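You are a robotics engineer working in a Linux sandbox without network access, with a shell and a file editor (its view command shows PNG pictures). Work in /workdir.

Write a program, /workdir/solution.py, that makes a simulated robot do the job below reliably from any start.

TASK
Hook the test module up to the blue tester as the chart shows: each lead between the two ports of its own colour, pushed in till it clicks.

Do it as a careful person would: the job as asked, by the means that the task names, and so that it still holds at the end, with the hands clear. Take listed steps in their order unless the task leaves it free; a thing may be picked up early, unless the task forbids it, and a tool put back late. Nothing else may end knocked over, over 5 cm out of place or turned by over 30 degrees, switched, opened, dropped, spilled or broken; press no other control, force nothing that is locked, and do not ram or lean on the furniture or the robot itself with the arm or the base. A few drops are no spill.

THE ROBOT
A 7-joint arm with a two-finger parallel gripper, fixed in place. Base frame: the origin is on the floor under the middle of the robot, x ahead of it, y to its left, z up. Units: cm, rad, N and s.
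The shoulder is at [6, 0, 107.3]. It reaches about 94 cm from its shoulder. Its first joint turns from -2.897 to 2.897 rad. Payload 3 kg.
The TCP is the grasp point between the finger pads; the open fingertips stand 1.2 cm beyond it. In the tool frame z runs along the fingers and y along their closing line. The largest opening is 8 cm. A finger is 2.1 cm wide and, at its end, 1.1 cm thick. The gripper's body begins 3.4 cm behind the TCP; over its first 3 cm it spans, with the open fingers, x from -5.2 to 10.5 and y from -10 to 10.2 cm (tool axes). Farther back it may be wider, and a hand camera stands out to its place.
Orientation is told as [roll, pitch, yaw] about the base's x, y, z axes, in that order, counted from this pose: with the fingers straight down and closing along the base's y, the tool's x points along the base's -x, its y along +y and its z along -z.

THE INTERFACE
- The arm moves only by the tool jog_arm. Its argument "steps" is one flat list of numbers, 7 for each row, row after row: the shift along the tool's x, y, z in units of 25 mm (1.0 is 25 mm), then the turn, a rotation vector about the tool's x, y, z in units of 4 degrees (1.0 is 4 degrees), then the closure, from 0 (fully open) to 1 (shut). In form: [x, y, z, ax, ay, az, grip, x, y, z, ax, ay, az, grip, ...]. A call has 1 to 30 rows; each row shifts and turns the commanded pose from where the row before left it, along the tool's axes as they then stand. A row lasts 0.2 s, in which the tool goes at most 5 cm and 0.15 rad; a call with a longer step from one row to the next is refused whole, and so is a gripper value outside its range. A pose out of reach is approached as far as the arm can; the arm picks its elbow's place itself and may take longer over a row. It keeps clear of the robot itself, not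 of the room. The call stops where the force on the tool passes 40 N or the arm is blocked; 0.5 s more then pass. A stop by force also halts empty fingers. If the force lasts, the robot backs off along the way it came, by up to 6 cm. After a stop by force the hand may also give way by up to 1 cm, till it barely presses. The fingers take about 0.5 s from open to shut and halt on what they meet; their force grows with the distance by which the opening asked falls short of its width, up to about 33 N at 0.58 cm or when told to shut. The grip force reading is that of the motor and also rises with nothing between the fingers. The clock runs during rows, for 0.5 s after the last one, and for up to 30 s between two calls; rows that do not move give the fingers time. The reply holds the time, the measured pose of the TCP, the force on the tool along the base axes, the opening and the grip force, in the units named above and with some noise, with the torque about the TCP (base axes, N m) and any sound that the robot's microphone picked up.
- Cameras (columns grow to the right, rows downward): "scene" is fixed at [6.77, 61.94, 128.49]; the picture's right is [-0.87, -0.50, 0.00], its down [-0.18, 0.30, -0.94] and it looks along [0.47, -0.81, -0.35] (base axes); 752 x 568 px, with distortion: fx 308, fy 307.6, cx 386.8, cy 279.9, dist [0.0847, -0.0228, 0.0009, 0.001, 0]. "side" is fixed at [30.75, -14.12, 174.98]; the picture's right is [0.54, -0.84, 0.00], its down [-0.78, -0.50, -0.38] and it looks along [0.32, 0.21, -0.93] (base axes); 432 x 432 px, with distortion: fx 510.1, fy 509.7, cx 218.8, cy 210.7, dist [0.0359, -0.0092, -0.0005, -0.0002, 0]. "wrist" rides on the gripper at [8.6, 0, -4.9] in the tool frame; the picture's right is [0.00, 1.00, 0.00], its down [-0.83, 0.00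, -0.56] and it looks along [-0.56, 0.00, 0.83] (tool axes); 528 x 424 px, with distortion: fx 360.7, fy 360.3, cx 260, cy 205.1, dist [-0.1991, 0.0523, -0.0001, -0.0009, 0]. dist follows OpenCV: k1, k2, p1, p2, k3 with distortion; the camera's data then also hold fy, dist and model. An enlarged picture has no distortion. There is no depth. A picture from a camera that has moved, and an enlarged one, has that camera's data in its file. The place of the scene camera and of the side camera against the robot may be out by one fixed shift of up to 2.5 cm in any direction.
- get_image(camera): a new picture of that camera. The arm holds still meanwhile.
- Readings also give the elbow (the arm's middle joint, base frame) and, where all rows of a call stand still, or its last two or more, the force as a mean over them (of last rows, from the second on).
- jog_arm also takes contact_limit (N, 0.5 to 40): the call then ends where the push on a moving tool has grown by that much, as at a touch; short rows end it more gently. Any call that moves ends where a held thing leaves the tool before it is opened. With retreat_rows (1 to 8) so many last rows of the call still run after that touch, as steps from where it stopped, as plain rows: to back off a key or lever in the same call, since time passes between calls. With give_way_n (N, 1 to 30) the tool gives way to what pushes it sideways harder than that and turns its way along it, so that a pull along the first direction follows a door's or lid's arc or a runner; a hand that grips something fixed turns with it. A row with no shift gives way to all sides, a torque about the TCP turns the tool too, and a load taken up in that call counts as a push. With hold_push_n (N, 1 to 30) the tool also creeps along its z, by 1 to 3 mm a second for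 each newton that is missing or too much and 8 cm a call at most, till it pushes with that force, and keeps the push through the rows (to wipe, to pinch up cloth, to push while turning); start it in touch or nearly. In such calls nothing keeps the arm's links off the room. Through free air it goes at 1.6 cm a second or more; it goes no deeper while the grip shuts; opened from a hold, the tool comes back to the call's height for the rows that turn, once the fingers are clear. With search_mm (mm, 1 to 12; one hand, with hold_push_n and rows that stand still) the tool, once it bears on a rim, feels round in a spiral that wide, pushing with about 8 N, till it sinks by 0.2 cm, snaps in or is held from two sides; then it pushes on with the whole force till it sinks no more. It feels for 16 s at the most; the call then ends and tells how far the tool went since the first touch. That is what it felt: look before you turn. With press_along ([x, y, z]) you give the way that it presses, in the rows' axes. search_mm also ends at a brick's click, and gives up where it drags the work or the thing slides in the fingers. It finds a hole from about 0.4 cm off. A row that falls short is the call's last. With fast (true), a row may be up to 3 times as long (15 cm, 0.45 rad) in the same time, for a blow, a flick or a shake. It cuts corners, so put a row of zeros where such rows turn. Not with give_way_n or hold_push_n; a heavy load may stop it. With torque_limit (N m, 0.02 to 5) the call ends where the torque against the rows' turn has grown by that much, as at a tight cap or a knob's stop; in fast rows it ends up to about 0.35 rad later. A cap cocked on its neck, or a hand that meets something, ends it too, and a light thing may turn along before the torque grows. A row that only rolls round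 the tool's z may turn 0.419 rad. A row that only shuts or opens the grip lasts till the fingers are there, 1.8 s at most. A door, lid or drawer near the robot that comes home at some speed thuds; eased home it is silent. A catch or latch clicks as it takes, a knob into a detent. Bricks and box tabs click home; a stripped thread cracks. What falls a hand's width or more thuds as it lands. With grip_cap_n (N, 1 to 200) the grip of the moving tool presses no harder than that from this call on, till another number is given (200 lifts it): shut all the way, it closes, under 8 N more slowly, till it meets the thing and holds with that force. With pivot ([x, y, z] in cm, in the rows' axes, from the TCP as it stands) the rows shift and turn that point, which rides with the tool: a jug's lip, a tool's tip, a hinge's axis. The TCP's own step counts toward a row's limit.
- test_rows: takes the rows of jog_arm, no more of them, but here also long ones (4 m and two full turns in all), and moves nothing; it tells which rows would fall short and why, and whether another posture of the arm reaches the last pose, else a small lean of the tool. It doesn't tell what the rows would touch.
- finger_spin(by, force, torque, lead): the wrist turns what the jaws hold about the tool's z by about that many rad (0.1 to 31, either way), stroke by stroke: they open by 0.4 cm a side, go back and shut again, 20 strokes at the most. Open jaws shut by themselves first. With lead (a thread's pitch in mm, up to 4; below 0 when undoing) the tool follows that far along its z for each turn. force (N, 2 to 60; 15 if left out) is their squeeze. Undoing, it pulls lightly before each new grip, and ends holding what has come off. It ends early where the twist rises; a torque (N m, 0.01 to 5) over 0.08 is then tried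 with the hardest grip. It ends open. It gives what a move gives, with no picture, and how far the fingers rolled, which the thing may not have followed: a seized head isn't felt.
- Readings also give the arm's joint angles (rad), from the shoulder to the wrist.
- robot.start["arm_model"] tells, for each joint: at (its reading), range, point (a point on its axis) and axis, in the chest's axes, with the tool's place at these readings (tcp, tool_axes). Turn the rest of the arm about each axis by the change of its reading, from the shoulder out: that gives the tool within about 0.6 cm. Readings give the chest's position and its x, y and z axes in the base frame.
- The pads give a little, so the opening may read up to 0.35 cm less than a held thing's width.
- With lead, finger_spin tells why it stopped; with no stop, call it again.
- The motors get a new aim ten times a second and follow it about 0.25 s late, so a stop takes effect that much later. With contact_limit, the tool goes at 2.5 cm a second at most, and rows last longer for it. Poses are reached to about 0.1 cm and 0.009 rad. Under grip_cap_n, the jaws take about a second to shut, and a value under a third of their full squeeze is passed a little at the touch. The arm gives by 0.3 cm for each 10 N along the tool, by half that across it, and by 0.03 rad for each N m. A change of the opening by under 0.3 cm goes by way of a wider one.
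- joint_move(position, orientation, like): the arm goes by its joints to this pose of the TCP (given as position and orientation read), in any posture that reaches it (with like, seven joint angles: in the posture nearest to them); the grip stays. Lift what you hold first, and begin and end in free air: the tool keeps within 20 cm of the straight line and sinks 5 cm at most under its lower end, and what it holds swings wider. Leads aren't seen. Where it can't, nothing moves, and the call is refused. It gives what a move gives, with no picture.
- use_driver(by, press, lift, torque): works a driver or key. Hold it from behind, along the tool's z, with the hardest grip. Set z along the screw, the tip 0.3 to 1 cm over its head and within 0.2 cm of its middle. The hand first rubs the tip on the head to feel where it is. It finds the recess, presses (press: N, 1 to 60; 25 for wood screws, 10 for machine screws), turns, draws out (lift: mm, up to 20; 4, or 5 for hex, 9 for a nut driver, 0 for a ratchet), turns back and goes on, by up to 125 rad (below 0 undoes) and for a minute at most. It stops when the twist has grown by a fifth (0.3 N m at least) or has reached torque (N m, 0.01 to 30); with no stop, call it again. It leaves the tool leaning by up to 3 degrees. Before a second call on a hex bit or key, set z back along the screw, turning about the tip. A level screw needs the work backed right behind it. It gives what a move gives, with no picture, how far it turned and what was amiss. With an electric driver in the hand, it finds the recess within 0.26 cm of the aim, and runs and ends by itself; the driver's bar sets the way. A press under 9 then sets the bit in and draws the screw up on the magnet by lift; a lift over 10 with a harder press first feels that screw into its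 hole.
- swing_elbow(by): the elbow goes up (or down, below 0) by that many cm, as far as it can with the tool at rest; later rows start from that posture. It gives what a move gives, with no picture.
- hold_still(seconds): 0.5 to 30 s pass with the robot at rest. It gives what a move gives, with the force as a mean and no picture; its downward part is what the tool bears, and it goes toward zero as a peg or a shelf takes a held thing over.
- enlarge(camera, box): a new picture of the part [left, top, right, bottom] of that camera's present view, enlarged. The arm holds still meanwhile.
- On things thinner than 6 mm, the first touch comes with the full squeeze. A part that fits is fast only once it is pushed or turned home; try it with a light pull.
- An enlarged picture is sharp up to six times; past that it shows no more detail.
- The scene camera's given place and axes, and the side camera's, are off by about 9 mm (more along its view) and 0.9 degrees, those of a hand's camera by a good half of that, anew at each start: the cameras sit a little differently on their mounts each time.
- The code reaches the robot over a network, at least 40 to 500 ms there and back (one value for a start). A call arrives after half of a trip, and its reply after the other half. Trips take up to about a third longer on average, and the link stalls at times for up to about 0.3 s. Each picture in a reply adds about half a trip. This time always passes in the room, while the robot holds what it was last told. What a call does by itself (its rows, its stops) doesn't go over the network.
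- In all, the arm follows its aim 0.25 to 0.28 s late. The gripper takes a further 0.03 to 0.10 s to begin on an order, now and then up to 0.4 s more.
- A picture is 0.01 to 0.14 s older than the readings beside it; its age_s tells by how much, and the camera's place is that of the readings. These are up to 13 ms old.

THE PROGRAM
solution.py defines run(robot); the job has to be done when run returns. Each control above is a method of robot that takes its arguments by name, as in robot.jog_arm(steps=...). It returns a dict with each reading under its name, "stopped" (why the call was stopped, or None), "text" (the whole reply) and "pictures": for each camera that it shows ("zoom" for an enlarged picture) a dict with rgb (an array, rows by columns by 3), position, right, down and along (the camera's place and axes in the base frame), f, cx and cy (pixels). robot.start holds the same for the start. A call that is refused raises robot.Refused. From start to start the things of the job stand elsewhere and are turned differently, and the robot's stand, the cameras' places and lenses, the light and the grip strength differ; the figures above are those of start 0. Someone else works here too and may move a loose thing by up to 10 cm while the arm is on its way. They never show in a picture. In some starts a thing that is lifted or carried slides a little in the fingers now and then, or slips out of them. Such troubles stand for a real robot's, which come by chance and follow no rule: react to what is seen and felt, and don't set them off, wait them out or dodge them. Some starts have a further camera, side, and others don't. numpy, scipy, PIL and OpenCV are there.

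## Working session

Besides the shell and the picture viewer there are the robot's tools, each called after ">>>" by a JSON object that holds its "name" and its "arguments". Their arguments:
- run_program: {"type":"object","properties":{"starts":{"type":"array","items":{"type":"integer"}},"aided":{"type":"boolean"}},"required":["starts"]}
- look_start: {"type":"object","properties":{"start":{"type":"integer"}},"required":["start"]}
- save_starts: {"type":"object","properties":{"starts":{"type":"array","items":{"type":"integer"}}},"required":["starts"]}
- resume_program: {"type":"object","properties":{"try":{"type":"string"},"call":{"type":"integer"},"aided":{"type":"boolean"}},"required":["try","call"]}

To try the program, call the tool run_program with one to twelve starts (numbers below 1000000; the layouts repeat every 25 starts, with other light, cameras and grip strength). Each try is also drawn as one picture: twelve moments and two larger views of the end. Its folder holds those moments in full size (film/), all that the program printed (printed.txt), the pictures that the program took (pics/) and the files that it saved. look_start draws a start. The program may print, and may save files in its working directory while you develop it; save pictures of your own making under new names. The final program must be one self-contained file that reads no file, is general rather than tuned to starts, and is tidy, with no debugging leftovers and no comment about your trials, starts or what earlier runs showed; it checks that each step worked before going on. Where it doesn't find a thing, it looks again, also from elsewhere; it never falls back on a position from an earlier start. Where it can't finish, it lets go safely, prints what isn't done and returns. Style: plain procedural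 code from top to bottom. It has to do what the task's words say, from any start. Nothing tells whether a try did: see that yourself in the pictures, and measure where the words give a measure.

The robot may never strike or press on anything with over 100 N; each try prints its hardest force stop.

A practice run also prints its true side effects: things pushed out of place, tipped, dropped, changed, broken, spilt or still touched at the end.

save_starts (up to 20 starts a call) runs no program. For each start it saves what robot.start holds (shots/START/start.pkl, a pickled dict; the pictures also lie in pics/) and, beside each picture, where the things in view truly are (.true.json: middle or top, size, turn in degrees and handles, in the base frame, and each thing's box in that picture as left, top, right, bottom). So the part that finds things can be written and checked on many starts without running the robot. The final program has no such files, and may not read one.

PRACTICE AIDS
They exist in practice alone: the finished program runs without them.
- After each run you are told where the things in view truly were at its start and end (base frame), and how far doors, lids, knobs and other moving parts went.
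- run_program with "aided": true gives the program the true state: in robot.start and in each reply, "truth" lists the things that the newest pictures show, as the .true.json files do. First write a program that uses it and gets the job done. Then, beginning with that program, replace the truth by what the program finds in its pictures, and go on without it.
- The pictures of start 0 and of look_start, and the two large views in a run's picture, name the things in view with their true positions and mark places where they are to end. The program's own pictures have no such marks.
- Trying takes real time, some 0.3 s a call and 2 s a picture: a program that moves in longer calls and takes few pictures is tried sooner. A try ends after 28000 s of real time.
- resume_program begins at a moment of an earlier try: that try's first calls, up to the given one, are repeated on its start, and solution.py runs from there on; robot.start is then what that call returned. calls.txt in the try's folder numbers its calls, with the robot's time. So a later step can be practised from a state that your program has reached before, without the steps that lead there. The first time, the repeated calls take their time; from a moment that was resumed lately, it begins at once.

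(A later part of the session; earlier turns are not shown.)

```bash
cd /workdir; sed -n 1,520p dev/p3.py
```

```text
# ---------------------------------------------------------------- room for the hand

@functools.lru_cache(maxsize=None)
def hand_points(opening):
    """Points over the surface of the fingers, their slides, the gripper's body and the camera, in tool axes."""
    fingers = [[x, side * (opening / 2 + share * (1.6 - 0.42 * z)), z]
               for side in (-1, 1) for x in (-1.05, 0.0, 1.05) for share in (0.0, 1.0) for z in (1.2, 0.3, -0.6, -2.0)]
    fingers += [[x, side * (opening / 2 + y), -2.6] for side in (-1, 1) for x in (-1.1, 0.0, 1.1) for y in (3.8, 5.0, 6.2)]
    body = [[x, y, z] for x, z, half in HAND_EDGES for y in np.linspace(-half, half, 2 * int(half / 1.6) + 3)]
    return np.array(fingers + body)


def clearance(points, blocks):
    """The least gap between points and blocks; a block counts as reaching down to the bench."""
    if not blocks:
        return np.inf
    middles, axes, lows, highs = (np.array(part) for part in zip(*blocks))
    local = (points[None] - middles[:, None]) @ axes
    outside = np.maximum(lows[:, None] - local, local - highs[:, None])
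    outside[..., 2] = local[..., 2] - highs[:, None, 2]
    deepest = np.maximum(np.maximum(outside[..., 0], outside[..., 1]), outside[..., 2]).min()
    if deepest <= 0:
        return float(deepest)
    outside = np.maximum(outside, 0.0)
    return float(np.sqrt(np.einsum("bpi,bpi->bp", outside, outside).min()))


def gap_to_boxes(job, place):
    return clearance(np.r_[place[:2], job.bench][None], [box_block(box) for box in job.boxes.values()])


def gap_to_edge(job, place):
    return on_map(job, job.inland, [place])[0]


def hangs_over_edge(job, plug):
    return not plug.seen and gap_to_edge(job, plug.middle) < 4.0


def other_plugs(job, plug):
    return [other for other in job.plugs if other.port != plug.port]


def plug_blocks(plugs):
    return [block for plug in plugs if plug.seen for block in body_and_pin(plug)]


def way_is_clear(job, poses, points, margin=0.5):
    """Whether points that ride with the tool pass the boxes and seated plugs along these poses."""
    blocks = fixed_blocks(job)
    for (start, first), (end, last) in zip(poses, poses[1:]):
        turn = Rotation.from_matrix(first.T @ last).as_rotvec()
        count = int(np.linalg.norm(end - start) / 1.5 + np.linalg.norm(turn) / 0.12) + 2
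        for share in np.linspace(0.0, 1.0, count):
            axes = first @ cv2.Rodrigues(turn * share)[0]
            if clearance(start + share * (end - start) + points @ axes.T, blocks) < margin:
                return False
    return True


def in_reach(job, poses):
    return all(posture_for(job, *pose) is not None for pose in poses)


def times_failed(job, position, axes):
    """How often the hand has already come down in vain at about this pose."""
    return sum(np.linalg.norm(position - place) < 1.6 and np.trace(axes.T @ turn) > 2.96 for place, turn in job.failed)


# ---------------------------------------------------------------- planning

def nominal_hold(colour, tilt, behind):
    """Where the middle of a plug sits in the tool's axes when it was picked up from the bench."""
    depth = 1.2 * np.cos(np.radians(tilt)) + 1.05 * np.sin(np.radians(tilt)) + TIP_GAP - BODY_RADIUS[colour]
    return hand_axes(0.0, tilt).T @ [behind, 0.0, -depth]


def plan_seating(job, port, tilt, held):
    """The hand's pose with a held plug home in its port, rolled about the plug as far as room demands.

    More room is asked for at a port where a push has already been in vain.
    """
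    kind, colour = port
    box = job.boxes[kind]
    middle = seated_plug(job, kind, colour).middle
    blocks = [box_block(other) for other in job.boxes.values() if other is not box]
    blocks += [plug_block(seated_plug(job, *other)) for other in job.seated - {port}]
    seatings = []
    for lean in range(-36, 37, 3):
        axes = hand_axes(box.heading, tilt, lean)
        position = middle - axes @ held
        points = position + hand_points(2 * BODY_RADIUS[colour] + 0.6) @ axes.T
        room = min(clearance(points, blocks) - 0.5 * min(job.vain_pushes[port], 2),
                   clearance(points, [box_block(box)]) + 0.4, points[:, 2].min() - job.bench - 0.3)
        seatings.append(SimpleNamespace(position=position, axes=axes, cost=0.02 * abs(lean) + 3.0 * max(0.0, 0.7 - room)))
        seatings[-1].lean, seatings[-1].room = lean, room  # DBG
    return min(seatings, key=lambda seating: seating.cost)


def port_grips(kind):
    """(cost, tilt, behind) of the grips for a box; only a well tilted hand clears the tall tester."""
    return ((0.0, 30.0, 0.8),) if kind == "tester" else ((0.0, 20.0, 0.6), (0.3, 30.0, 0.8), (0.3, 10.0, 0.6))


def make_grip(part, cost, turn, tilt, behind, square=False):
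    """A way to hold a plug by its "body", "boot" or "lead", `behind` its middle and with the hand at `turn` to it.

    A `square` grip has to sit on two flats of the body.
    """
    return SimpleNamespace(part=part, cost=cost, turn=turn, tilt=tilt, behind=behind, square=square)


def plugging_grips(job, plug):
    """Grips with which a plug can be pushed home."""
    grips = []
    for cost, tilt, behind in port_grips(plug.port[0]):
        seating = plan_seating(job, plug.port, tilt, nominal_hold(plug.colour, tilt, behind))
        cost += seating.cost + 3.0 * (posture_for(job, seating.position, seating.axes) is None)
        grips += [make_grip("body", cost + 0.07 * abs(turn), turn, tilt, behind, True) for turn in (0, -8, 8, -16, 16)]
    least = min(grip.cost for grip in grips)
    for grip in grips:
        grip.cost -= least
    return [grip for grip in grips if grip.cost < 1.8]


def shifting_grips(job, plug):
    """Grips that are good enough to lay a plug down somewhere else.

    Shutting the fingers turns a plug or bends a lead, so the hand may stand well askew to keep off a box.
    """
    places = [index for index in range(3, min(len(plug.lead), 32), 2)
              if all(np.linalg.norm(plug.lead[index][0] - port) > 15.0 for port in ports_in_use(job, plug.colour))]
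    grips = []
    for turn, flip, tilt in itertools.product((0, -15, 15, -30, 30, -45, 45, -60, 60), (0, 180), (4.0, 17.0, 27.0)):
        cost = 0.015 * tilt + flip / 400
        grips += [make_grip("lead", 1.6 * cost + 0.0002 * turn ** 2 + 0.9 + 0.1 * index, turn + flip, tilt,
                            BODY_LENGTH / 2 + BOOT_LENGTH + index) for index in places]
        cost += 0.0007 * turn ** 2
        if plug.seen and abs(turn) < 50:
            grips.append(make_grip("body", cost, turn + flip, tilt, 0.0))
        if plug.seen and abs(turn) < 20:
            grips += [make_grip("body", cost + 0.25, turn + flip, tilt, behind) for behind in (0.8, -0.8)]
            grips += [make_grip("boot", cost + 1.0, turn + flip, tilt, 3.4)] * (tilt < 20)
    return grips


def lead_beyond(plug, behind):
    """The traced lead from this far behind the plug's middle on."""
    return plug.lead[max(0, round(behind - BODY_LENGTH / 2 - BOOT_LENGTH)):]


def try_grip(job, plug, grip, spare, fixed, loose, margin):
    """The grasp that a grip gives with `spare` room between the fingers, with its cost; None if it does not fit."""
    radius = dict(body=BODY_RADIUS[plug.colour], boot=0.5, lead=0.45)[grip.part]
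    skew = wrap(2 * grip.turn) / 2
    opening = round(2 * radius / np.cos(np.radians(skew)) + 2.1 * np.tan(np.radians(abs(skew))) + spare, 1)
    if grip.part == "lead":
        place, heading = lead_beyond(plug, grip.behind)[0]
        position, heading, tips = np.array(place), heading + 180.0, job.bench
        axes = hand_axes(heading + grip.turn, grip.tilt)
        loose = loose + plug_blocks([plug])
    else:
        position, heading = plug_points(plug, [-grip.behind, 0.0, 0.0]), plug.heading
        tips = max(position[2] - BODY_RADIUS[plug.colour], job.bench) + TIP_GAP - 0.15 * (grip.part == "boot")
        axes = hand_axes(heading + grip.turn, min(grip.tilt + plug.rise * np.cos(np.radians(grip.turn)), 33.0))
    points = hand_points(opening) @ axes.T
    position[2] = tips - points[:, 2].min()
    room = min(clearance(points + position, fixed) - 0.3, clearance(points + position, loose))
    if room < margin:
        return None
    swept = position + np.array([[x, side * y, 1.2] for x in (-1.3, -0.6, 0.0, 0.6, 1.2) for side in (-1, 1)
                                 for y in np.linspace(radius, opening / 2 + 1.2, 8)]) @ axes.T
    under = position + np.array([[x, side * (opening / 2 + y), 1.2] for x in (-0.8, 0.0, 0.6, 1.1) for side in (-1, 1)
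                                 for y in (-0.1, 0.3, 0.7, 1.1)]) @ axes.T
    lying = on_map(job, job.others_lying[plug.colour], swept).mean()
    hanging = on_map(job, job.others_hanging[plug.colour], swept).mean()
    cost = (grip.cost + 0.3 * (spare < 1.0) + 0.8 * max(0.0, 0.6 - room) + 2.5 * times_failed(job, position, axes)
            + (60.0 if grip.part == "lead" or plug.covered else 8.0) * lying + 40.0 * hanging
            + 20.0 * (grip.part == "lead") * on_map(job, job.map[plug.colour], under).mean()
            + 0.2 * max(0.0, 4.0 - gap_to_edge(job, position)) * (grip.part == "lead"))
    return SimpleNamespace(cost=cost, position=position, axes=axes, opening=opening, plug=plug, grip=grip,
                           heading=heading + skew)


def plan_grasp(job, plug, grips, alone=False, margin=0.1):
    """The cheapest of these grips that has room, or None; `alone` takes any and ignores other loose plugs."""
    fixed = fixed_blocks(job)
    loose = [] if alone else plug_blocks(other_plugs(job, plug))
    best, unreachable = None, 0
    for grip, spare in itertools.product(sorted(grips, key=lambda grip: grip.cost), (1.8, 0.9)):
        if unreachable > 60 or best and (alone or grip.cost >= best.cost):
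            break
        grasp = try_grip(job, plug, grip, spare, fixed, loose, margin)
        if grasp and (best is None or grasp.cost < best.cost):
            if in_reach(job, [(grasp.position + height * UP, grasp.axes) for height in (0.0, 9.0)]):
                best, best.grips = grasp, grips
            else:
                unreachable += 1
    return best


def plan_port_grasp(job, plug):
    """The grasp on a plug that is in its port."""
    grasps = []
    for _, tilt, behind in port_grips(plug.port[0]):
        seating = plan_seating(job, plug.port, tilt, nominal_hold(plug.colour, tilt, behind))
        grasps.append(SimpleNamespace(cost=seating.cost, axes=seating.axes, heading=job.boxes[plug.port[0]].heading,
                                      position=seating.position + plug.middle - seated_plug(job, *plug.port).middle,
                                      opening=2 * BODY_RADIUS[plug.colour] + 1.4, plug=plug,
                                      grip=make_grip("body", 0.0, 0, tilt, behind)))
    return min(grasps, key=lambda grasp: grasp.cost)


def wrist_can_turn(grasp, position, axes):
    """Whether the last joint gets from the grasp to this pose the short way round."""
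    return abs(wrist_angle(grasp.position, grasp.axes) - wrist_angle(position, axes)) < 175.0


def must_wait(port, other):
    """Whether a port has to be filled after another one."""
    return PORT_ORDER.index(other) < PORT_ORDER.index(port) and (other[0] == port[0] or other == PORT_ORDER[0])


def is_waiting(job, plug):
    return any(must_wait(plug.port, port) for port in PORT_ORDER if port not in job.seated)


def outward_of(job, port, places):
    """How far places lie to the outer side of a port."""
    box = job.boxes[port[0]]
    outward = leftward(box.heading) * np.sign((box.middle - job.centre) @ leftward(box.heading))
    return (places - port_place(box, port[1])) @ outward


def map_free_room(job, colour):
    """Map of how far each cell is from the leads of other colours and from the edge of the bench."""
    taken = (job.others_lying[colour] > 0.5) | (job.others_hanging[colour] > 0.5) | (job.inland < 2.0)
    return cv2.distanceTransform((~taken).astype(np.uint8), cv2.DIST_L2, 5) * MAP_CELL


def map_crowding(job, plug):
    """Map of how much it would hinder the other loose plugs to lay this one, or its lead, on each cell."""
    crowding = np.zeros(job.inland.shape, np.float32)
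    for other in other_plugs(job, plug):
        first = must_wait(plug.port, other.port)
        layer = np.zeros_like(crowding)
        lead = [place for place, _ in other.lead]
        for places, radius, weight in ((lead[:22 * first], 2.0, 0.35), (other.zone, 4.6, 0.4),
                                       (lead[:13], 2.0, 0.7 if first else 0.3), (other.zone, 3.2, 1.0)):
            for column, row in map_cells(job, np.reshape(places, (-1, 3))).round().astype(int).tolist():
                cv2.circle(layer, (column, row), round(radius / MAP_CELL), weight, -1)
        crowding += layer * (1.0 if first else 0.5 if is_waiting(job, plug) else 0.3)
    return crowding


def bow_between(start, outward, tails, way, length):
    """Points along leads of this length that leave their start `outward` and arrive at each tail along `way`."""
    share = np.linspace(0.0, 1.0, 18)[:, None, None]
    arm = np.full((len(tails), 1), 24.0)
    for step in (12.0, 6.0, 3.0, 1.5, 0.0):
        points = ((1 - share) ** 2 * ((1 + 2 * share) * start + 3 * share * arm * outward)
                  + share ** 2 * ((3 - 2 * share) * tails - 3 * (1 - share) * arm * way))
        arm += step * np.sign(length - np.linalg.norm(np.diff(points, axis=0), axis=2).sum(0))[:, None]
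    return points


def rate_lead(job, grasp, tails, heading, straight):
    """The cost of ending the curved part of a held lead at each of these tails, and points along that part.

    A lead whose other end is loose should not be pulled, least of all if that draws this end in
    between the ports. One that waits with its other end in a port is best drawn out, as slack would
    bow against the boxes or over the edge of the bench.
    """
    plug = grasp.plug
    anchors, waiting = ports_in_use(job, plug.colour), is_waiting(job, plug)
    lead = lead_beyond(plug, straight)[:18]
    root = lead[-1][0] if len(lead) > 6 else grasp.position - 16.0 * ahead(plug.lead[-1][1] + 180.0)
    span = np.linalg.norm(lead[0][0] - root) if len(lead) > 6 else 14.0
    direct = root + np.linspace(1.0, 0.2, 6)[:, None, None] * (tails - root)
    if anchors and waiting:
        root = anchors[0] - 11.0 * ahead(job.heading) - PORT_HEIGHT * UP
    back = tails - root
    distance = np.linalg.norm(back, axis=1)
    costs = 0.02 * np.abs(wrap(np.degrees(np.arctan2(back[:, 1], back[:, 0])) - heading))
    if anchors:
        outward = -ahead(job.heading)
        course = bow_between(anchors[0] + (BODY_LENGTH + BOOT_LENGTH) * outward, outward, tails, ahead(heading),
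                             LEAD_LENGTH + 2.0 - straight)
        slack = LEAD_LENGTH - straight - np.linalg.norm(tails - anchors[0], axis=1)
        costs += np.where(slack > 4.0, 0.5 * ramp(on_map(job, job.inland, course), 3.0, 0.0).sum(0), np.inf)
        costs += 0.15 * np.abs(slack - 9.0) if waiting else np.maximum(0.05 * (distance - span), 0.15 * (span - distance))
        return costs, np.vstack([course[-7:], direct])
    inner = any(other.colour == plug.colour and outward_of(job, other.port, other.middle) < 5.0
                for other in other_plugs(job, plug))
    costs += np.maximum((0.8 if inner else 0.3) * (distance - span), 0.08 * (span - distance))
    return costs, tails - np.arange(0.0, 15.0, 2.5)[:, None, None] * back / distance[:, None]


def rate_rests(job, grasp):
    """Free places for a held plug as (cost, middle, heading), the best first.

    A plug has to lie well away from the edge of the bench, or its lead pulls it over. One for the tester
    should not point away from the robot close by it, where the wrist cannot tilt far enough to pick it up.
    """
    plug = grasp.plug
    free, crowding = map_free_room(job, plug.colour), map_crowding(job, plug)
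    straight = max(6.0, grasp.grip.behind + 2.0)
    safe = 9.0 if grasp.grip.part == "lead" else 7.0
    spots = map_points(job, BODY_RADIUS[plug.colour])[::8, ::8].reshape(-1, 3)
    moved = np.linalg.norm(spots - plug.middle, axis=1)
    spots = spots[(moved >= 3.0 * plug.ready) & (moved < 32.0) & (on_map(job, free, spots) > 1.2)]
    outward = (spots - SHOULDER) * [1.0, 1.0, 0.0]
    radius = np.linalg.norm(outward, axis=1)
    place_costs = (0.06 * np.abs(np.linalg.norm(spots - plug.middle, axis=1) - 5.0)
                   + 0.4 * np.maximum(0.0, np.abs(radius - 57.0) - 16.0)
                   + 0.3 * np.maximum(0.0, 1.0 - outward_of(job, plug.port, spots)) * is_waiting(job, plug))
    rests = []
    for heading in job.boxes[plug.port[0]].heading + np.arange(-100.0, 101.0, 20.0):
        way = ahead(heading)
        gaps = np.min([on_map(job, free, spots + x * way) for x in (-2.5, -0.7, 1.5)], axis=0)
        tails = spots - straight * way
        inland = np.minimum(on_map(job, job.inland, spots), on_map(job, job.inland, spots + 4.0 * way) + 2.0)
        tail_inland = on_map(job, job.inland, tails - 4.0 * way) + 2.0
        lead_costs, course = rate_lead(job, grasp, tails, heading, straight)
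        course = [*course, *(spots + x * way for x in np.arange(2.0, -straight, -2.0))]
        costs = (place_costs + lead_costs + np.maximum(0.0, 3.6 - gaps) + 0.8 * on_map(job, crowding, course).sum(0)
                 + 1.5 * np.maximum(0.0, safe - inland) + 0.3 * np.maximum(0.0, 9.0 - np.minimum(inland, tail_inland))
                 + 3.0 * (plug.port[0] == "tester") * ramp(radius, 57.0, 53.0) * ramp(outward @ way / radius, 0.5, 0.8))
        rests += [(costs[index], spots[index], heading) for index in np.flatnonzero((gaps > 1.2) & (costs < np.inf))]
    return sorted(rests, key=lambda rest: rest[0])


def plan_rest(job, grasp):
    """The hand's poses that lay a plug where it is easy to pick up again, or None.

    A plug that dangles from its lead is let down nose first and drawn straight.
    """
    plug, behind = grasp.plug, grasp.grip.behind
    fixed, loose = fixed_blocks(job), plug_blocks(other_plugs(job, plug))
    _, tilt, next_behind = port_grips(plug.port[0])[0]
    next_hand = hand_points(4.0) - nominal_hold(plug.colour, tilt, next_behind)
    height = np.clip(0.85 * behind, 9.0, 18.0) if grasp.grip.part == "lead" else 6.0
    unreachable = 0
    for cost, middle, heading in rate_rests(job, grasp)[:3000]:
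        next_axes = hand_axes(heading, tilt)
        next_points = middle + next_hand @ next_axes.T
        if clearance(next_points, fixed) < 1.2 or clearance(next_points * [1, 1, 0], fixed[:2]) < 2.0:
            continue
        position = np.r_[(middle - behind * ahead(heading))[:2], grasp.position[2] + 0.15]
        for draw in np.linspace(max(0.0, behind - 4.5), 0.0, 6):
            over = np.r_[(position + draw * ahead(heading))[:2], job.bench + height]
            if all(np.linalg.norm(over - port) < LEAD_LENGTH - behind - 1.0 for port in ports_in_use(job, plug.colour)):
                break
        axes = frame(heading - grasp.heading) @ grasp.axes
        points = position + hand_points(3.6) @ axes.T
        if (clearance(points, fixed) < 0.6 or clearance(np.vstack([points, next_points]), loose) < 0.1
                or not wrist_can_turn(grasp, position, axes)
                or not way_is_clear(job, [(over, axes), (position, axes)], hand_points(2.0))):
            continue
        if in_reach(job, [(position, axes), (over, axes), (middle + UP, next_axes), (middle + 9.0 * UP, next_axes)]):
            return SimpleNamespace(cost=cost, over=over, position=position, axes=axes)
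        unreachable += 1
        if unreachable > 40:
            break
    return None


def drag_risk(job, plug, other, behind=0.0):
    """From 0 to 1, how likely it is that lifting a plug from `behind` drags another whose lead lies across its own."""
    own = np.array([plug.middle] + [place for place, _ in plug.lead])
    along = np.arange(0.0, len(own) - 1, 0.2)
    own = np.stack([np.interp(along, range(len(own)), part) for part in own.T], axis=1)
    under = (on_map(job, job.map[other.colour], own) > 0.6) & (on_map(job, job.map[plug.colour], own) < 0.4)
    line = np.array(other.zone[:3] + [place for place, _ in other.lead[:27]])
    gaps = np.linalg.norm((own[:, None] - line)[..., :2], axis=2)
    risks = (1.0 - np.abs(along - behind) / 26.0) * (1.0 - gaps.argmin(1) / 30.0) * under * (gaps.min(1) < 1.2)
    return float(risks.max(initial=0.0)) * (other.colour != plug.colour)


def lifting_cost(job, plug, behind=0.0):
    """What it costs that lifting a plug may drag others along, at worst off the bench."""
    return sum(drag_risk(job, plug, other, behind) * (7.0 + 8.0 * ramp(gap_to_edge(job, other.middle), 18.0, 8.0))
               for other in other_plugs(job, plug)) * (1.0 + behind / 20.0)


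def plan_plugging(job, plug):
    grasp = plan_grasp(job, plug, plugging_grips(job, plug))
    box = job.boxes[plug.port[0]]
    if grasp is None or not wrist_can_turn(grasp, port_place(box, plug.colour), frame(box.heading)):
        return None
    grasp.cost += 3.0 * plug.covered + lifting_cost(job, plug)
    return grasp


def plan_shift(job, plug):
    """The grasp that is best for laying a plug down in a better place, or None."""
    kinds = collections.defaultdict(list)
    lifting = functools.lru_cache(maxsize=None)(lambda behind: lifting_cost(job, plug, behind))
    for grip in shifting_grips(job, plug):
        grip.cost += lifting(grip.behind * (grip.part == "lead"))
        kinds[abs(grip.turn) > 90, grip.part == "lead"].append(grip)
    grasps = filter(None, (plan_grasp(job, plug, grips) for grips in kinds.values()))
    best = None
    for grasp in sorted(grasps, key=lambda grasp: grasp.cost):
        rest = plan_rest(job, grasp) if best is None or grasp.cost < best.cost else None
        if rest and (best is None or grasp.cost + 0.3 * rest.cost < best.cost):
            best, best.cost = grasp, grasp.cost + 0.3 * rest.cost
    return best


def plan_laying_out(job, plug):
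    """A grasp on one end of a lead, with the poses that lift all of it and lay it along the boxes again; or None.

    The lead is drawn straight up from where it was seen last, so that its far plug does not catch on the bench.
    """
    if plug.in_port:
        grasps = [plan_port_grasp(job, plug)]
    else:
        grips = [grip for grip in shifting_grips(job, plug) if grip.behind < 9.0]
        grasps = [plan_grasp(job, plug, [grip for grip in grips if (abs(grip.turn) > 90) == flip]) for flip in (False, True)]
    lost = next(other for other in other_plugs(job, plug) if other.colour == plug.colour)
    heading = job.heading + 90.0 * np.sign((job.boxes[plug.port[0]].middle - job.centre) @ leftward(job.heading))
    way, free, high = ahead(heading), map_free_room(job, plug.colour), (LEAD_LENGTH + 8.0) * UP
    lines = []
    for back, out in itertools.product(np.arange(11.0, 23.0, 2.0), np.arange(16.0, 44.0, 3.0)):
        near = job.centre - back * ahead(job.heading) + out * way
        room = [[gap_to_edge(job, end) - 11.0, gap_to_boxes(job, end) - 11.0, on_map(job, free, [end])[0] - 5.0]
                for end in (near, near - 3.0 * way, near - LEAD_LENGTH * way)]
        lines.append((-np.minimum(room, 0.0).sum() + 0.05 * abs(out - 28.0), near))
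    for grasp, inward in itertools.product(sorted(filter(None, grasps), key=lambda grasp: grasp.cost), (-3.0, 3.0, 10.0)):
        axes = frame(heading - grasp.heading) @ grasp.axes
        upright = hand_axes(heading_of(axes[:, 1]) - 90.0, 0.0)
        low = (TIP_GAP - (hand_points(2.0) @ axes.T)[:, 2].min()) * UP
        lift = [(grasp.position + 25.0 * UP, grasp.axes), (lost.middle + inward * ahead(job.heading) + 4.0 * way + high, upright)]
        for cost, near in sorted(lines, key=lambda line: line[0])[:20 * in_reach(job, lift)]:
            poses = lift + [(near - (LEAD_LENGTH - 6.0) * way + high, upright), (near + 8.0 * UP, axes), (near + low, axes)]
            if all(wrist_can_turn(grasp, *pose) for pose in poses) and in_reach(job, poses[2:]):
                grasp.cost, grasp.poses = grasp.cost + 0.2 * cost, poses
                return grasp
    return None


def rate_strokes(job, plug):
    """Ways to draw a plug's lead off the boxes, as (cost, place, its radius, way, across, length)."""
    fixed = fixed_blocks(job)
    box = min(job.boxes.values(), key=lambda box: clearance(plug.middle[None], [box_block(box)]))
    line = np.vstack([plug_points(plug, [[x, 0.0, 0.0] for x in (2.2, 1.2, 0.2, -0.8, -1.8)]),
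                      [place for place, _ in plug.lead[:36]]])
    line[:, 2] = job.bench
    hooks = [(1.0, -2, plug.heading, BODY_RADIUS[plug.colour])] * plug.seen
    hooks += [(0.08 * abs(index - 3), index, plug.lead[index][1], 0.28) for index in range(1, min(len(plug.lead), 30), 2)]
    strokes = []
    for (hook_cost, index, heading, radius), swing in itertools.product(hooks, (0, -30, 30, -60, 60)):
        place, way = line[index + 5], ahead(box.heading + 180.0 + swing)
        across = leftward(heading) * np.sign(leftward(heading) @ way)
        beyond = np.arange(len(line)) - index - 5
        follows = np.where(beyond < 0, np.maximum(0.3, 1.0 + beyond / 14.0), 1.0 - beyond / 12.0)
        reach = np.arange(-0.25, 14.0, 0.5)
        field = line[:, None] + reach[:, None] * way
        lying = on_map(job, job.others_lying[plug.colour], field) * np.where(beyond < 5, 1.0, 0.3)[:, None]
        for length in (2.5, 4.0, 5.5, 7.5, 10.0):
            if across @ way < 0.6 or gap_to_edge(job, place + length * way) < 7.0:
                break
            gap = clearance((place + length * way)[None], fixed)
            moved = np.where(follows > 0, length * follows, -9.0)[:, None]
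            track = [place + x * way + y * np.cross(UP, way) for x in np.arange(-3.0, length, 0.5) for y in (-1.2, 0.0, 1.2)]
            cost = (hook_cost + 0.008 * abs(swing) + 2.0 * (1.0 - across @ way)
                    + 0.9 * max(0.0, GRIP_GAP - gap) + 0.15 * max(0.0, 12.5 - gap)
                    + 0.2 * np.sum(lying * (reach < moved + 0.8)) + 0.08 * np.sum(lying * (reach < moved + 3.2))
                    + 0.5 * on_map(job, job.others_hanging[plug.colour], track).sum())
            strokes.append((cost, place, radius, way, across, length))
    return box, strokes


def plan_rake(job, plug):
    """A stroke of the shut fingers that draws a plug's lead away from the boxes, or None.

    The hand rights itself on the way, as fingers that lean over a lead would wedge it on the bench.
    """
    fixed, loose = fixed_blocks(job), plug_blocks(job.plugs)
    box, strokes = rate_strokes(job, plug)
    strokes = [(cost + 0.005 * abs(turn) + 0.012 * tilt + 0.7 - gap, place, radius + gap, way, across, length + gap, turn, tilt)
               for cost, place, radius, way, across, length in strokes
               for turn in (0, -30, 30) for tilt in (5.0, 14.0, 23.0, 31.0) for gap in (0.7, 0.2)]
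    shut = hand_points(0.0)
    best = None
    for cost, place, offset, way, across, length, turn, tilt in sorted(strokes, key=lambda stroke: stroke[0]):
        if best and cost >= best.cost:
            break
        poses = []
        for distance, steepness in ((0.0, tilt), (min(0.13 * tilt, 3.5, length - 0.1), 5.0), (length, 5.0)):
            axes = hand_axes(box.heading + turn, steepness)
            tips = shut[shut[:, 2] > 1.0] @ axes.T
            low = tips[:, 2].min()
            position = place + distance * way - (np.max(tips @ across - 0.5 * (tips[:, 2] - low)) + offset) * across
            poses.append((np.r_[position[:2], job.bench + 0.12 - low], axes))
        points = poses[0][0] + shut @ poses[0][1].T
        if clearance(points, fixed) < 0.1 or clearance(points, loose) < 0:
            continue
        cost += 2.0 * times_failed(job, *poses[0])
        cost += 10.0 * on_map(job, job.others_lying[plug.colour], points[shut[:, 2] > 1.0]).mean()
        if (best is None or cost < best.cost) and way_is_clear(job, poses, shut, 0.1) and in_reach(job, poses):
            best = SimpleNamespace(cost=cost, poses=poses, way=way, plug=plug)
    return best


def plan_detour(job, plug, over):
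    """A place in front of the port where the hand is turned.

    It lies farther out if the lead runs close past the port, so that its slack is laid in a plain bow.
    """
    box = job.boxes[plug.port[0]]
    ends = ports_in_use(job, plug.colour) + [other.middle for other in other_plugs(job, plug) if other.colour == plug.colour]
    if (ends and outward_of(job, plug.port, plug.middle) > 9.0
            and any(np.linalg.norm(place - port_place(box, plug.colour)) < 16.0 for place, _ in plug.lead)):
        for depth in np.arange(18.0, 5.0, -2.0):
            place = over - depth * ahead(box.heading) + 2.0 * UP
            if np.linalg.norm(place - ends[0]) < LEAD_LENGTH - 8.0 and gap_to_edge(job, place) > 6.0:
```

```bash
cd /workdir; sed -n 521,1040p dev/p3.py
```

```text
                joints = posture_for(job, place, hand_axes(box.heading, UPRIGHT))
                if joints is not None and joints[1] > 0.12:
                    return place
    return over - 5.0 * ahead(box.heading)


# ---------------------------------------------------------------- handling the plugs

def rise_clear(job, height=20.0):
    """Lift the hand straight up or, if a joint of the wrist is at its stop, by the shoulder and the elbow alone."""
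    if job.tcp[2] > job.bench + height - 0.5 or go(job, np.r_[job.aim[0][:2], job.bench + height], job.aim[1]):
        return
    print('  ESCAPE', job.tcp, job.joints)  # DBG
    joints, poses = job.joints.copy(), []
    start, turn, jacobian = arm_pose(job, joints)
    for _ in range(int(job.bench + height - job.tcp[2]) // 2):
        joints[[0, 1, 3]] += np.linalg.lstsq(jacobian[:3, [0, 1, 3]], 2.0 * UP - 0.8 * ahead(job.heading), rcond=None)[0]
        position, axes, jacobian = arm_pose(job, joints)
        poses.append((job.tcp + position - start, axes @ turn.T @ job.axes))
    follow(job, poses, contact_limit=10.0)


def let_go(job, opening):
    set_opening(job, opening)
    go(job, job.aim[0] + 2.5 * UP, job.aim[1], step=1.5)
    rise_clear(job)


def is_holding(job, grasp):
    body, lead = 2 * BODY_RADIUS[grasp.plug.colour], 2 * LEAD_RADIUS[grasp.plug.colour]
    least, most = dict(body=(body - 0.32, body + (0.04 if grasp.grip.square else 0.16)),
                       boot=(0.06, 0.95), lead=(0.06, lead + 0.1))[grasp.grip.part]
    return least < job.reply["opening"] < most


def hover(job, position, axes, opening):
    """Bring the hand high over a pose.

    The arm first goes far enough out for the upper arm to lean forward, as it would else twist
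    into a joint's stop on the way down; there the hand is turned less far if the wrist demands it.
    """
    for out, turn in itertools.product(np.arange(0.0, 33.0, 4.0), (0.0, 15.0, -15.0, 30.0, -30.0)):
        pose = (position + 21.0 * UP + out * ahead(bearing_of(position)), frame(turn) @ axes)
        joints = posture_for(job, *pose)
        same_side = abs(wrist_angle(*pose) - wrist_angle(position, axes)) < 90.0
        if joints is not None and joints[1] > 0.12 and same_side:
            arrived = travel(job, *pose)
            job.grip = 1.0 - opening / 8.0
            return arrived and go(job, position + HOVER_HEIGHT * UP, axes)
    return False


def close_in(job, grasp):
    """Look at a plug twice on the way down to it; returns the grasp planned anew, or None if it is gone."""
    rough = plug = grasp.plug
    grips = [grip for grip in grasp.grips if abs(wrap(grip.turn - grasp.grip.turn)) < 20.0]
    views = []
    for height, slack in ((9.0, (2.0, 2.0, 0.05, 20.0, 1.0)), (4.0, (2.0, 2.0, 0.15, 20.0, 5.0))):
        job.grip = 1.0 - grasp.opening / 8.0
        if not go(job, grasp.position + height * UP, grasp.axes, step=1.0, contact_limit=10.0):
            print('  touch on the way down', (job.tcp - grasp.position).round(2), job.reply['wrist_force'])  # DBG
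            return None
        views.append(photograph(job))
        guess = make_plug(plug.colour, np.r_[plug.middle[:2], rough.middle[2]], plug.heading)
        plug = fit_plug(job, views, guess, slack)
        print(f'  look q{plug.quality:.2f} d{((plug.middle-rough.middle)@frame(plug.heading)).round(2)} h{plug.heading-rough.heading:.1f} r{plug.rise:.1f}')  # DBG
        if len(views) == 2 and abs(plug.middle[2] - rough.middle[2]) < 0.17 and abs(plug.rise) < 6.0:
            plug = fit_plug(job, views, guess, (2.0, 2.0, 0.01, 20.0, 0.05))
        plug.port, plug.covered, plug.lead, plug.ready = rough.port, rough.covered, rough.lead, rough.ready
        grasp = plan_grasp(job, plug, grips, margin=-0.12) if plug.quality > 0.45 else None
        if grasp is None:
            return None
    return grasp


def take_hold(job, grasp):
    """Come down on a plug or its lead and shut the fingers; returns the grasp as made, or None."""
    if not hover(job, grasp.position, grasp.axes, grasp.opening):
        return None
    if grasp.grip.part != "lead":
        grasp = close_in(job, grasp)
    if grasp is None:
        return None
    if abs(job.reply["opening"] - grasp.opening) > 0.2:
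        set_opening(job, grasp.opening)
    above = grasp.position + 2.4 * UP
    if not go(job, above, grasp.axes, step=1.0, contact_limit=8.0):
        print('  early touch', (job.tcp - grasp.position).round(2), job.reply['wrist_force'])  # DBG
        return None
    trim(job, above, grasp.axes)
    if go(job, job.aim[0] - 2.4 * UP, job.aim[1], step=0.4, contact_limit=5.0):
        trim(job, grasp.position, grasp.axes, 0.14)
    elif job.tcp[2] > grasp.position[2] + (0.4 if grasp.grip.part == "body" else 0.25):
        print('  touch', (job.tcp - grasp.position).round(2), job.reply['wrist_force'], grasp.grip.turn, grasp.grip.tilt, grasp.opening)  # DBG
        return None
    set_opening(job, 0.0)
    print(f'  grip {job.reply["opening"]} {((job.tcp-grasp.position)@frame(grasp.plug.heading)).round(2)} F{job.reply["wrist_force"]} c{grasp.cost:.1f} {grasp.grip.part}{grasp.grip.behind:.0f} turn {grasp.grip.turn} tilt {grasp.grip.tilt} op {grasp.opening} cov {grasp.plug.covered}')  # DBG
    if not is_holding(job, grasp):
        set_opening(job, grasp.opening)
        return None
    return grasp


def take_hold_in_port(job, grasp):
    """Come down on a plug that is in its port and shut the fingers; returns the grasp, or None."""
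    above = grasp.position + 3.0 * np.cross(ahead(grasp.heading), grasp.axes[:, 1])
    rise_clear(job)
    if not hover(job, above - 4.0 * UP, grasp.axes, grasp.opening):
        return None
    if follow(job, [(above, grasp.axes), (grasp.position, grasp.axes)], step=0.5, contact_limit=5.0):
        trim(job, grasp.position, grasp.axes)
        set_opening(job, 0.0)
        print(f'  port grip {job.reply["opening"]} F{job.reply["wrist_force"]}')  # DBG
        if is_holding(job, grasp):
            return grasp
    leave_port(job, grasp.plug.port)
    return None


def pick_up(job, plan):
    """Take hold as planned and note how the plug sits in the hand; a pose that fails is remembered."""
    grasp = take_hold_in_port(job, plan) if plan.plug.in_port else take_hold(job, plan)
    if grasp is None:
        job.failed.append((plan.position, plan.axes))
        return None
    plug = grasp.plug
    grasp.held = job.axes.T @ (plug.middle - job.tcp) * [1.0, 0.0, 1.0]
    grasp.tilt = np.degrees(np.arcsin(-job.axes[2, 0])) - plug.rise
    grasp.plug_axes = job.axes.T @ frame(grasp.heading, plug.rise)
    return grasp


def carry(job, grasp, stations):
    """Lift a held plug and take it through poses, or as much higher as the boxes demand; returns whether it got there."""
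    points = hand_points(2.0)
    if grasp.grip.part == "body":
        corners = np.array(list(itertools.product(*zip(*plug_block(grasp.plug)[2:]))))
        points = np.vstack([points, grasp.held + corners @ grasp.plug_axes.T])
    backward = -job.aim[1] @ grasp.plug_axes[:, 0]
    if grasp.plug.covered:
        grasp.plug.covered = False
        drawn_back = job.aim[0] + 5.0 * backward + 0.4 * UP
        if way_is_clear(job, [job.aim, (drawn_back, job.aim[1])], points, 0.2):
            go(job, drawn_back, job.aim[1], step=1.0, contact_limit=4.0)
    height = min([job.bench + 9.0] + [position[2] for position, _ in stations[-1:]])
    for higher, slack in itertools.product((0.0, 2.0, 5.0, 8.0, 11.0), (1.5, 0.0)):
        lifted = (np.r_[(job.aim[0] + slack * backward)[:2], height], job.aim[1])
        poses = [(position + higher * UP, axes) for position, axes in [lifted] + stations]
        if way_is_clear(job, poses, points) and way_is_clear(job, [job.aim, poses[0]], points, 0.1):
            break
    arrived = follow(job, poses, step=2.0, contact_limit=4.0)
    if not arrived and not job.reply["stopped"] and job.tcp[2] > poses[0][0][2] - 1.0:
        print('  carry again', job.tcp.round(), str(job.reply["stopped"])[:60])  # DBG
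        take_reading(job, job.robot.swing_elbow(by=25.0))
        arrived = follow(job, poses[-1:], step=2.0, contact_limit=4.0)
    print(f'  carry h{higher} {arrived} {str(job.reply["stopped"])[:60]} {job.reply["opening"]} F{job.reply["wrist_force"]} q{job.joints.round(1)}')  # DBG
    return arrived and is_holding(job, grasp)


def shows_passenger(job, view, grasp):
    """Whether another lead has come up with the held plug: it then runs towards the fingers and
    looks far too thick to be lying on the bench."""
    plug = grasp.plug
    height, width = view.bench.shape
    window = np.zeros((height, width), np.uint8)
    window[int(0.4 * height):int(0.66 * height), int(0.25 * width):int(0.75 * width)] = 1
    corners = 1.1 * np.array(list(itertools.product(*zip(*plug_block(plug)[2:]))))
    pixels = project(view, job.mount, view.tcp + (grasp.held + corners @ grasp.plug_axes.T) @ view.tool.T)
    cv2.fillConvexPoly(window, cv2.convexHull(pixels.astype(np.int32)), 0)
    window &= open_bench(job, view)
    for colour in {other.colour for other in job.plugs} - {plug.colour}:
        radius = cv2.distanceTransform(window * (view.maps[colour] > 0.5), cv2.DIST_L2, 5)
        rows = np.arange(height)
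        place, lines = sight_lines(view, job.mount, np.c_[radius.argmax(1), rows])
        depth = (place[2] - job.bench) / np.maximum(-lines[:, 2], 0.1)
        thick = (radius.max(1) > 4.5) & (radius.max(1) * depth / view.lens[0, 0] > 2.0 * LEAD_RADIUS[colour])
        for other in other_plugs(job, plug):
            thick &= np.linalg.norm(np.cross(other.middle - place, lines), axis=1) > 2.4 * np.linalg.norm(lines, axis=1)
        if thick.sum(): print(f'  passenger? {colour} {thick.sum()} t{job.reply["time"]}')  # DBG
        if thick.sum() > 0.1 * height:
            return True
    return False


def lay_down(job, grasp, rest=None):
    """Lay a held plug on the bench, at a planned place or else where it was picked up."""
    origin = SimpleNamespace(over=grasp.position + 7.0 * UP, position=grasp.position + 0.15 * UP, axes=grasp.axes)
    low = origin.position[2]
    for place in filter(None, (rest, origin)):
        if is_holding(job, grasp) and carry(job, grasp, [(place.over, place.axes)]):
            follow(job, [(place.over, place.axes), (place.position, place.axes)], step=0.5, contact_limit=4.0)
            break
    else:
        if job.reply["opening"] > 0.06:
            go(job, np.r_[job.aim[0][:2], low], job.aim[1], step=0.5, contact_limit=4.0)
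    let_go(job, job.reply["opening"] + 1.6)


def shift(job, grasp):
    """Move a plug to a place where it can be gripped well."""
    grasp = pick_up(job, grasp)
    if grasp:
        rest = plan_rest(job, grasp)
        note(job, 'rest', rest)  # DBG
        lay_down(job, grasp, rest)


def rake(job, stroke):
    """Draw a lead away from a box with the shut fingers."""
    start, axes = stroke.poses[0]
    job.failed.append((start, axes))
    if not hover(job, start, axes, 0.0):
        return
    trim(job, start + HOVER_HEIGHT * UP, axes)
    go(job, job.aim[0] - HOVER_HEIGHT * UP, job.aim[1], step=0.5, contact_limit=5.0)
    print('  rake down', ((job.tcp - start)@frame(job.heading)).round(2), bool(job.reply['stopped']), round(np.degrees(np.arcsin(-axes[2,0]))), (stroke.poses[-1][0]-start).round(0))  # DBG
    if job.tcp[2] < start[2] + 0.7:
        follow(job, stroke.poses[1:], step=0.5, contact_limit=6.0)
        print('  rake end', ((job.tcp - stroke.poses[-1][0])@frame(job.heading)).round(2), bool(job.reply['stopped']), job.reply['wrist_force'])  # DBG
    go(job, job.aim[0] - 0.4 * stroke.way * (np.linalg.norm(job.tcp - start) > 2.0) + 1.5 * UP, job.aim[1])


def push_home(job, port, home, pin):
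    """Push the held plug in, little by little, until it clicks; returns whether it did.

    While the pin may still stand on the rim the push is kept light, as a hard one would slide the box.
    """
    way = ahead(job.boxes[port[0]].heading)

    def short():
        return (home - job.tcp) @ way

    def press(limit):
        while not job.snaps and -1.2 < short() < pin:
            push = -np.dot(job.reply["wrist_force"], way)
            if push > (limit if short() < 0.75 * pin else 5.0) or not go(job, job.aim[0] + 0.15 * way, job.aim[1]):
                break
            print(f' {short():.2f}:{-np.dot(job.reply["wrist_force"], way):.0f}', end='')  # DBG

    job.snaps = 0
    go(job, job.aim[0] + (short() - 0.5) * way, job.aim[1], step=0.3, contact_limit=8.0)
    print(f'  push {bool(job.reply["stopped"])} {short():.2f}:{-np.dot(job.reply["wrist_force"], way):.0f}', end='')  # DBG
    press(20.0)
    if not job.snaps and short() > -0.6:
        print(f' M{(np.array(job.reply["moment"])@frame(heading_of(way))).round(2)}', end='')  # DBG
        send_rows(job, [[0, 0, 0, 0, 0, 0, job.grip]] * 4, hold_push_n=12.0, search_mm=4.0,
                  press_along=(job.axes.T @ way).tolist())
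        job.aim = (job.tcp, job.axes)
        print(f'  search {((job.tcp-home)@frame(heading_of(way))).round(2)} op {job.reply["opening"]}', end='')  # DBG
        press(26.0)
    print(' snaps', job.snaps)  # DBG
    job.vain_pushes[port] += not job.snaps
    if not job.snaps or short() < -0.35:
        job.nudged.add(port[0])
    return job.snaps > 0


def leave_port(job, port):
    heading = job.boxes[port[0]].heading
    way = ahead(heading)
    away = -job.axes[:, 2] + (job.axes[:, 2] @ way - 0.1) * way
    set_opening(job, 2 * BODY_RADIUS[port[1]] + 1.0)
    off = job.aim[0] + 3.5 * away / np.linalg.norm(away)
    follow(job, [(off, job.aim[1]), (off + 7.0 * UP - 5.0 * way, hand_axes(heading, UPRIGHT))], step=1.5, contact_limit=10.0)
    rise_clear(job)


def insert(job, grasp):
    """Carry a held plug to its port and push it home; if that fails, lay it down again."""
    plug, box = grasp.plug, job.boxes[grasp.plug.port[0]]
    pin = PIN_LENGTH[plug.colour]
    seating = plan_seating(job, plug.port, grasp.tilt, grasp.held)
    if seating.lean or seating.room < .6: print(f'  seating lean {seating.lean} room {seating.room:.2f}')  # DBG
    ready = seating.position - (pin + 0.9) * ahead(box.heading)
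    over = np.r_[ready[:2], job.bench + 9.0]
    stations = [(plan_detour(job, plug, over), hand_axes(box.heading, UPRIGHT)), (over, seating.axes)]
    if carry(job, grasp, stations) and go(job, ready, seating.axes, step=0.5, contact_limit=6.0):
        trim(job, ready, seating.axes, 0.05)
        if is_holding(job, grasp) and push_home(job, plug.port, seating.position, pin):
            job.seated.add(plug.port)
            leave_port(job, plug.port)
            return
        go(job, ready, seating.axes, step=0.5)
    print('  failed at', ((job.tcp-ready)@frame(box.heading)).round(2), str(job.reply['stopped'])[:80], job.reply['opening'])  # DBG
    lay_down(job, grasp)


def plug_in(job, grasp):
    """Pick a plug up and put it into its port, unless another lead has come up with it."""
    grasp = pick_up(job, grasp)
    if grasp is None:
        return
    port = grasp.plug.port
    if not carry(job, grasp, []) or job.tries[plug_in, port] < 5 and shows_passenger(job, photograph(job), grasp):
        print('  PUT BACK')  # DBG
        job.failed.append((grasp.position, grasp.axes))
        lay_down(job, grasp)
        return
    insert(job, grasp)
    if port in job.seated:
        job.tries = collections.Counter({move: count / 2 for move, count in job.tries.items()})


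def pull_out(job, grasp):
    """Draw a held plug out of its port; from now on it counts as picked up from the bench in front."""
    way = ahead(grasp.heading)
    go(job, job.aim[0] - 3.0 * way, job.aim[1], step=0.3)
    print(f'  pulled out {job.reply["opening"]} F{job.reply["wrist_force"]}')  # DBG
    job.seated.discard(grasp.plug.port)
    job.nudged.add(grasp.plug.port[0])
    grasp.position = np.r_[(grasp.position - 10.0 * way)[:2], job.bench + 2.0]


def reseat(job, plug):
    """Take out a plug that is not home and put it in again or, if it droops, lay it down."""
    grasp = pick_up(job, plan_port_grasp(job, plug))
    if grasp:
        pull_out(job, grasp)
        (insert if plug.rise < 6.0 else lay_down)(job, grasp)


def lay_out(job, plan):
    """Fetch a plug that is out of sight: lift its whole lead by the other end, unplugged if need be, and lay it down."""
    grasp = pick_up(job, plan)
    if grasp is None:
        return
    if grasp.plug.in_port:
        pull_out(job, grasp)
    if follow(job, plan.poses[:-1], step=2.0, contact_limit=7.0):
        go(job, *plan.poses[-1], step=0.5, contact_limit=4.0)
        let_go(job, job.reply["opening"] + 1.6)
    else:
        (insert if grasp.plug.in_port else lay_down)(job, grasp)


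# ---------------------------------------------------------------- the job

def assign_boxes(job):
    """Send the end of a lead that lies more to the left to the box on the left."""
    left = leftward(job.heading)
    kinds = sorted(job.boxes, key=lambda kind: -job.boxes[kind].middle @ left)
    for colour in COLOURS:
        ends = sorted((plug for plug in job.plugs if plug.colour == colour), key=lambda plug: -plug.middle @ left)
        free = [kind for kind in kinds if (kind, colour) not in job.seated]
        if len(ends) < len(free) and ends and (plug_points(ends[0], [12.0, 0.0, 0.0]) - job.centre) @ left < 0:
            free.reverse()
        for plug, kind in zip(ends, free):
            plug.port = (kind, colour)


def size_up_plugs(job):
    """Note for each loose plug its lead, whether the boxes leave room to grip it, and the places that this needs."""
    for plug in job.plugs:
        plug.lead = trace_lead(job, plug)
        plug.ready = plug.seen and plan_grasp(job, plug, plugging_grips(job, plug), alone=True) is not None
        plug.movable = plug.ready or gap_to_boxes(job, plug.middle) > GRIP_GAP or plan_grasp(
            job, plug, [grip for grip in shifting_grips(job, plug) if grip.part == "body"], alone=True) is not None
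        plug.zone = [*plug_points(plug, [[x, 0.0, 0.0] for x in (1.7, 0.0, -1.7)]), plug.lead[0][0]]
        if not plug.ready:
            plug.zone += [place for place, _ in plug.lead[1:7]]
            plug.zone += [place - max(0.0, GRIP_GAP - gap_to_boxes(job, place)) * ahead(job.heading) for place in plug.zone]


def survey(job):
    """Photograph the bench until every loose plug is found; stand-ins take the place of those that are not."""
    rise_clear(job)
    views = []
    for opening, stations in ((8.0, ((10, 21, 0, -12, 44), (10, -21, 0, -12, 44))),
                              (0.0, ((5, 0, 0, -12, 40),)),
                              (0.0, ((5, 38, 0, -15, 42), (5, -38, 0, -15, 42))),
                              (8.0, ((14, 16, 50, -10, 34), (14, -16, -50, -10, 34)))):
        if abs(job.reply["opening"] - opening) > 0.5:
            set_opening(job, opening)
        stations = sorted(stations, key=lambda station: -station[1] * ((job.tcp - job.centre) @ leftward(job.heading)))
        for back, left, turn, tilt, distance in stations:
            target = job.centre - back * ahead(job.heading) + left * leftward(job.heading)
            view = look_at(job, target, job.heading + turn, tilt, distance, travel)
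            if view:
                views.append(view)
                for kind in BOX_KINDS:
                    if update_box(job, find_box(view, job.mount, kind), 0.6):
                        measure_boxes(job, [kind])
                for port in job.seated: port_is_empty(job, view, port) and print('  EMPTY', port)  # DBG
                job.seated = {port for port in job.seated if not port_is_empty(job, view, port)}
        if views and read_bench(job, views):
            break
    if not views:
        raise GiveUp("the bench could not be looked at")
    for colour in COLOURS:
        if sum(plug.colour == colour for plug in job.plugs) + len(ports_in_use(job, colour)) < 2:
            job.plugs += filter(None, [guess_plug(job, colour)])
    assign_boxes(job)
    size_up_plugs(job)


def check_ports(job):
    """Look at each row of ports and note which are empty; returns the plugs that are in a port but not home."""
    standing_out = []
    for kind, box in job.boxes.items():
        rise_clear(job)
        doubtful, views = [seated_plug(job, *port) for port in job.seated if port[0] == kind], []
        for left, tilt, distance in ((0, -27, 28), (0, -14, 27), (7, -5, 26), (-7, -5, 26), (0, 8, 26)):
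            target = box.middle + left * leftward(box.heading) - 1.5 * ahead(box.heading)
            view = look_at(job, target, box.heading, tilt, distance, travel) if doubtful else None
            if view:
                views.append(view)
                job.seated -= {home.port for home in doubtful if port_is_empty(job, view, home.port)}
                doubtful = [home for home in doubtful if home.port in job.seated and not is_home(job, view, home)]
        if doubtful and not views:
            raise GiveUp(f"the ports of the {kind} could not be looked at")
        standing_out += filter(None, (find_plug_standing_out(job, views, home) for home in doubtful))
    return standing_out


def hinders(job, other, plug):
    """Whether another loose plug, or its lead, lies where the fingers have to work on this one."""
    line = np.array(other.zone[:3] + [place for place, _ in other.lead[:22]])
    gaps = np.linalg.norm((line[:, None] - plug.zone)[..., :2], axis=2).min(1)
    return gaps[:3].min() < 4.4 or gaps.min() < 3.4 or drag_risk(job, plug, other) > 0.15


def would_be_shut_in(job, other, port):
    """Whether a lead in this port would hang over a loose plug, or bar the way to one that is hard to grip."""
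    place = port_place(job.boxes[port[0]], port[1])
    below = -9.0 < outward_of(job, port, other.middle) < 4.0 and np.linalg.norm(other.middle - place) < 20.0
    hard = [other.middle] + [point for point, _ in other.lead[:0 if other.movable else 14]]
    return below or not other.ready and np.linalg.norm(hard - place, axis=1).min() < 17.0


def cost_without(job, plug, others):
    """What plugging one in would still cost with these other loose plugs and their leads out of the way."""
    cleared = copy.copy(job)
    cleared.plugs = [kept for kept in job.plugs if kept.port not in {other.port for other in others}]
    left = [job.map[colour] for colour in COLOURS if colour not in {other.colour for other in [plug] + others}]
    cleared.others_lying = {plug.colour: np.max(left + [np.zeros_like(job.inland)], axis=0)}
    bare = copy.copy(plug)
    bare.covered = False
    grasp = plan_plugging(cleared, bare)
    return grasp.cost if grasp else np.inf


def may_go_before(job, plug, other):
    """Whether a plug can be put in ahead of its turn without making it harder for the one whose turn it is."""
    if other.port == PORT_ORDER[0] or not other.ready or outward_of(job, plug.port, other.middle) < 5.0:
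        return False
    later = copy.copy(job)
    later.seated = job.seated | {plug.port}
    _, tilt, behind = port_grips(other.port[0])[0]
    held = nominal_hold(other.colour, tilt, behind)
    return plan_seating(later, other.port, tilt, held).cost < plan_seating(job, other.port, tilt, held).cost + 0.3


def list_moves(job, plug):
    """The moves that help a plug on its way, as (rank, action, plug moved); a lower rank goes first.

    A plug goes into its port when its turn has come. If that is awkward, it or a plug in its way is moved first.
    One that has to wait with a slack lead from a port is laid out well at once, while there is room to do so.
    """
    earlier = [port for port in PORT_ORDER[:PORT_ORDER.index(plug.port)] if port not in job.seated]
    rank = sum(10.0 if must_wait(plug.port, port) else 2.0 for port in earlier)
    others = other_plugs(job, plug)
    shut_in = [other for other in others if would_be_shut_in(job, other, plug.port)]
    moves, movers = [], [(rank + 1.5, other) for other in shut_in]
    if plug.ready:
        rank += 9.0 * bool(shut_in)
        passed = sum(must_wait(plug.port, other.port) and may_go_before(job, plug, other) for other in others)
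        moves.append((rank - 6.0 * passed, plug_in, plug))
    for anchor in ports_in_use(job, plug.colour) * is_waiting(job, plug):
        span = np.linalg.norm(plug.middle - anchor)
        if span < 39.0 and not plug.ready:
            rank = -3.0
        elif span < 29.0:
            moves.append((-1.5, shift, plug))
    movers.append((rank + 2.0 * plug.ready, plug))
    in_the_way = [other for other in others if hinders(job, other, plug)]
    if plug.ready and rank < 10.0 and in_the_way:
        clearing_all = min(cost_without(job, plug, in_the_way) + 2.0 * (len(in_the_way) - 1), 8.0)
        movers += [(rank + 1.5 + min(cost_without(job, plug, [other]), clearing_all), other) for other in in_the_way]
    else:
        movers += [(rank + 1.5, other) for other in in_the_way]
    movers += [(level + 3.0, second) for level, mover in movers if mover is not plug
               for second in other_plugs(job, mover) if second is not plug and hinders(job, second, mover)]
    for level, mover in movers:
        in_the_open = mover.ready or gap_to_boxes(job, mover.middle) > GRIP_GAP + 2.0
        moves += [(level, shift, mover), (level + 0.5 + 3.5 * in_the_open, rake, mover)]
    if gap_to_edge(job, plug.middle) < 4.0:
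        moves.append((-4.0, shift, plug))
    if not plug.seen:
        far_ends = others + [seated_plug(job, *port) for port in job.seated]
        moves += [(-18.0 + 6.0 * end.in_port if hangs_over_edge(job, plug) else rank + 12.0, lay_out, end)
                  for end in far_ends if end.colour == plug.colour]
    return [move for move in moves if not hangs_over_edge(job, move[2])]


def weariness(job, action, port):
    """How much a move falls in rank for having been tried; a push or two without a click do not count."""
    tries = max(0.0, job.tries[action, port] - min(job.vain_pushes[port], 2) * (action is plug_in))
    return tries * (1.5 + 0.5 * tries)


def next_move(job):
    """The most pressing move that can be made, as (action, plan), or None."""
    planners = {plug_in: plan_plugging, shift: plan_shift, rake: plan_rake, lay_out: plan_laying_out}
    moves = [(rank + weariness(job, action, mover.port), action, mover)
             for plug in job.plugs for rank, action, mover in list_moves(job, plug)]
    best, best_rank, planned = None, np.inf, set()
    for rank, action, plug in sorted(moves, key=lambda move: move[0]):
        if rank < best_rank and (action, plug.port) not in planned:
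            planned.add((action, plug.port))
            plan = planners[action](job, plug)
            print(f'   {action.__name__[:2]} {plug.port[0][0]}-{plug.colour} {rank:.1f}+{plan.cost if plan else np.inf:.1f}', end='')  # DBG
            if plan and rank + plan.cost < best_rank:
                best, best_rank = (action, plan), rank + plan.cost
    print()  # DBG
    return best
```

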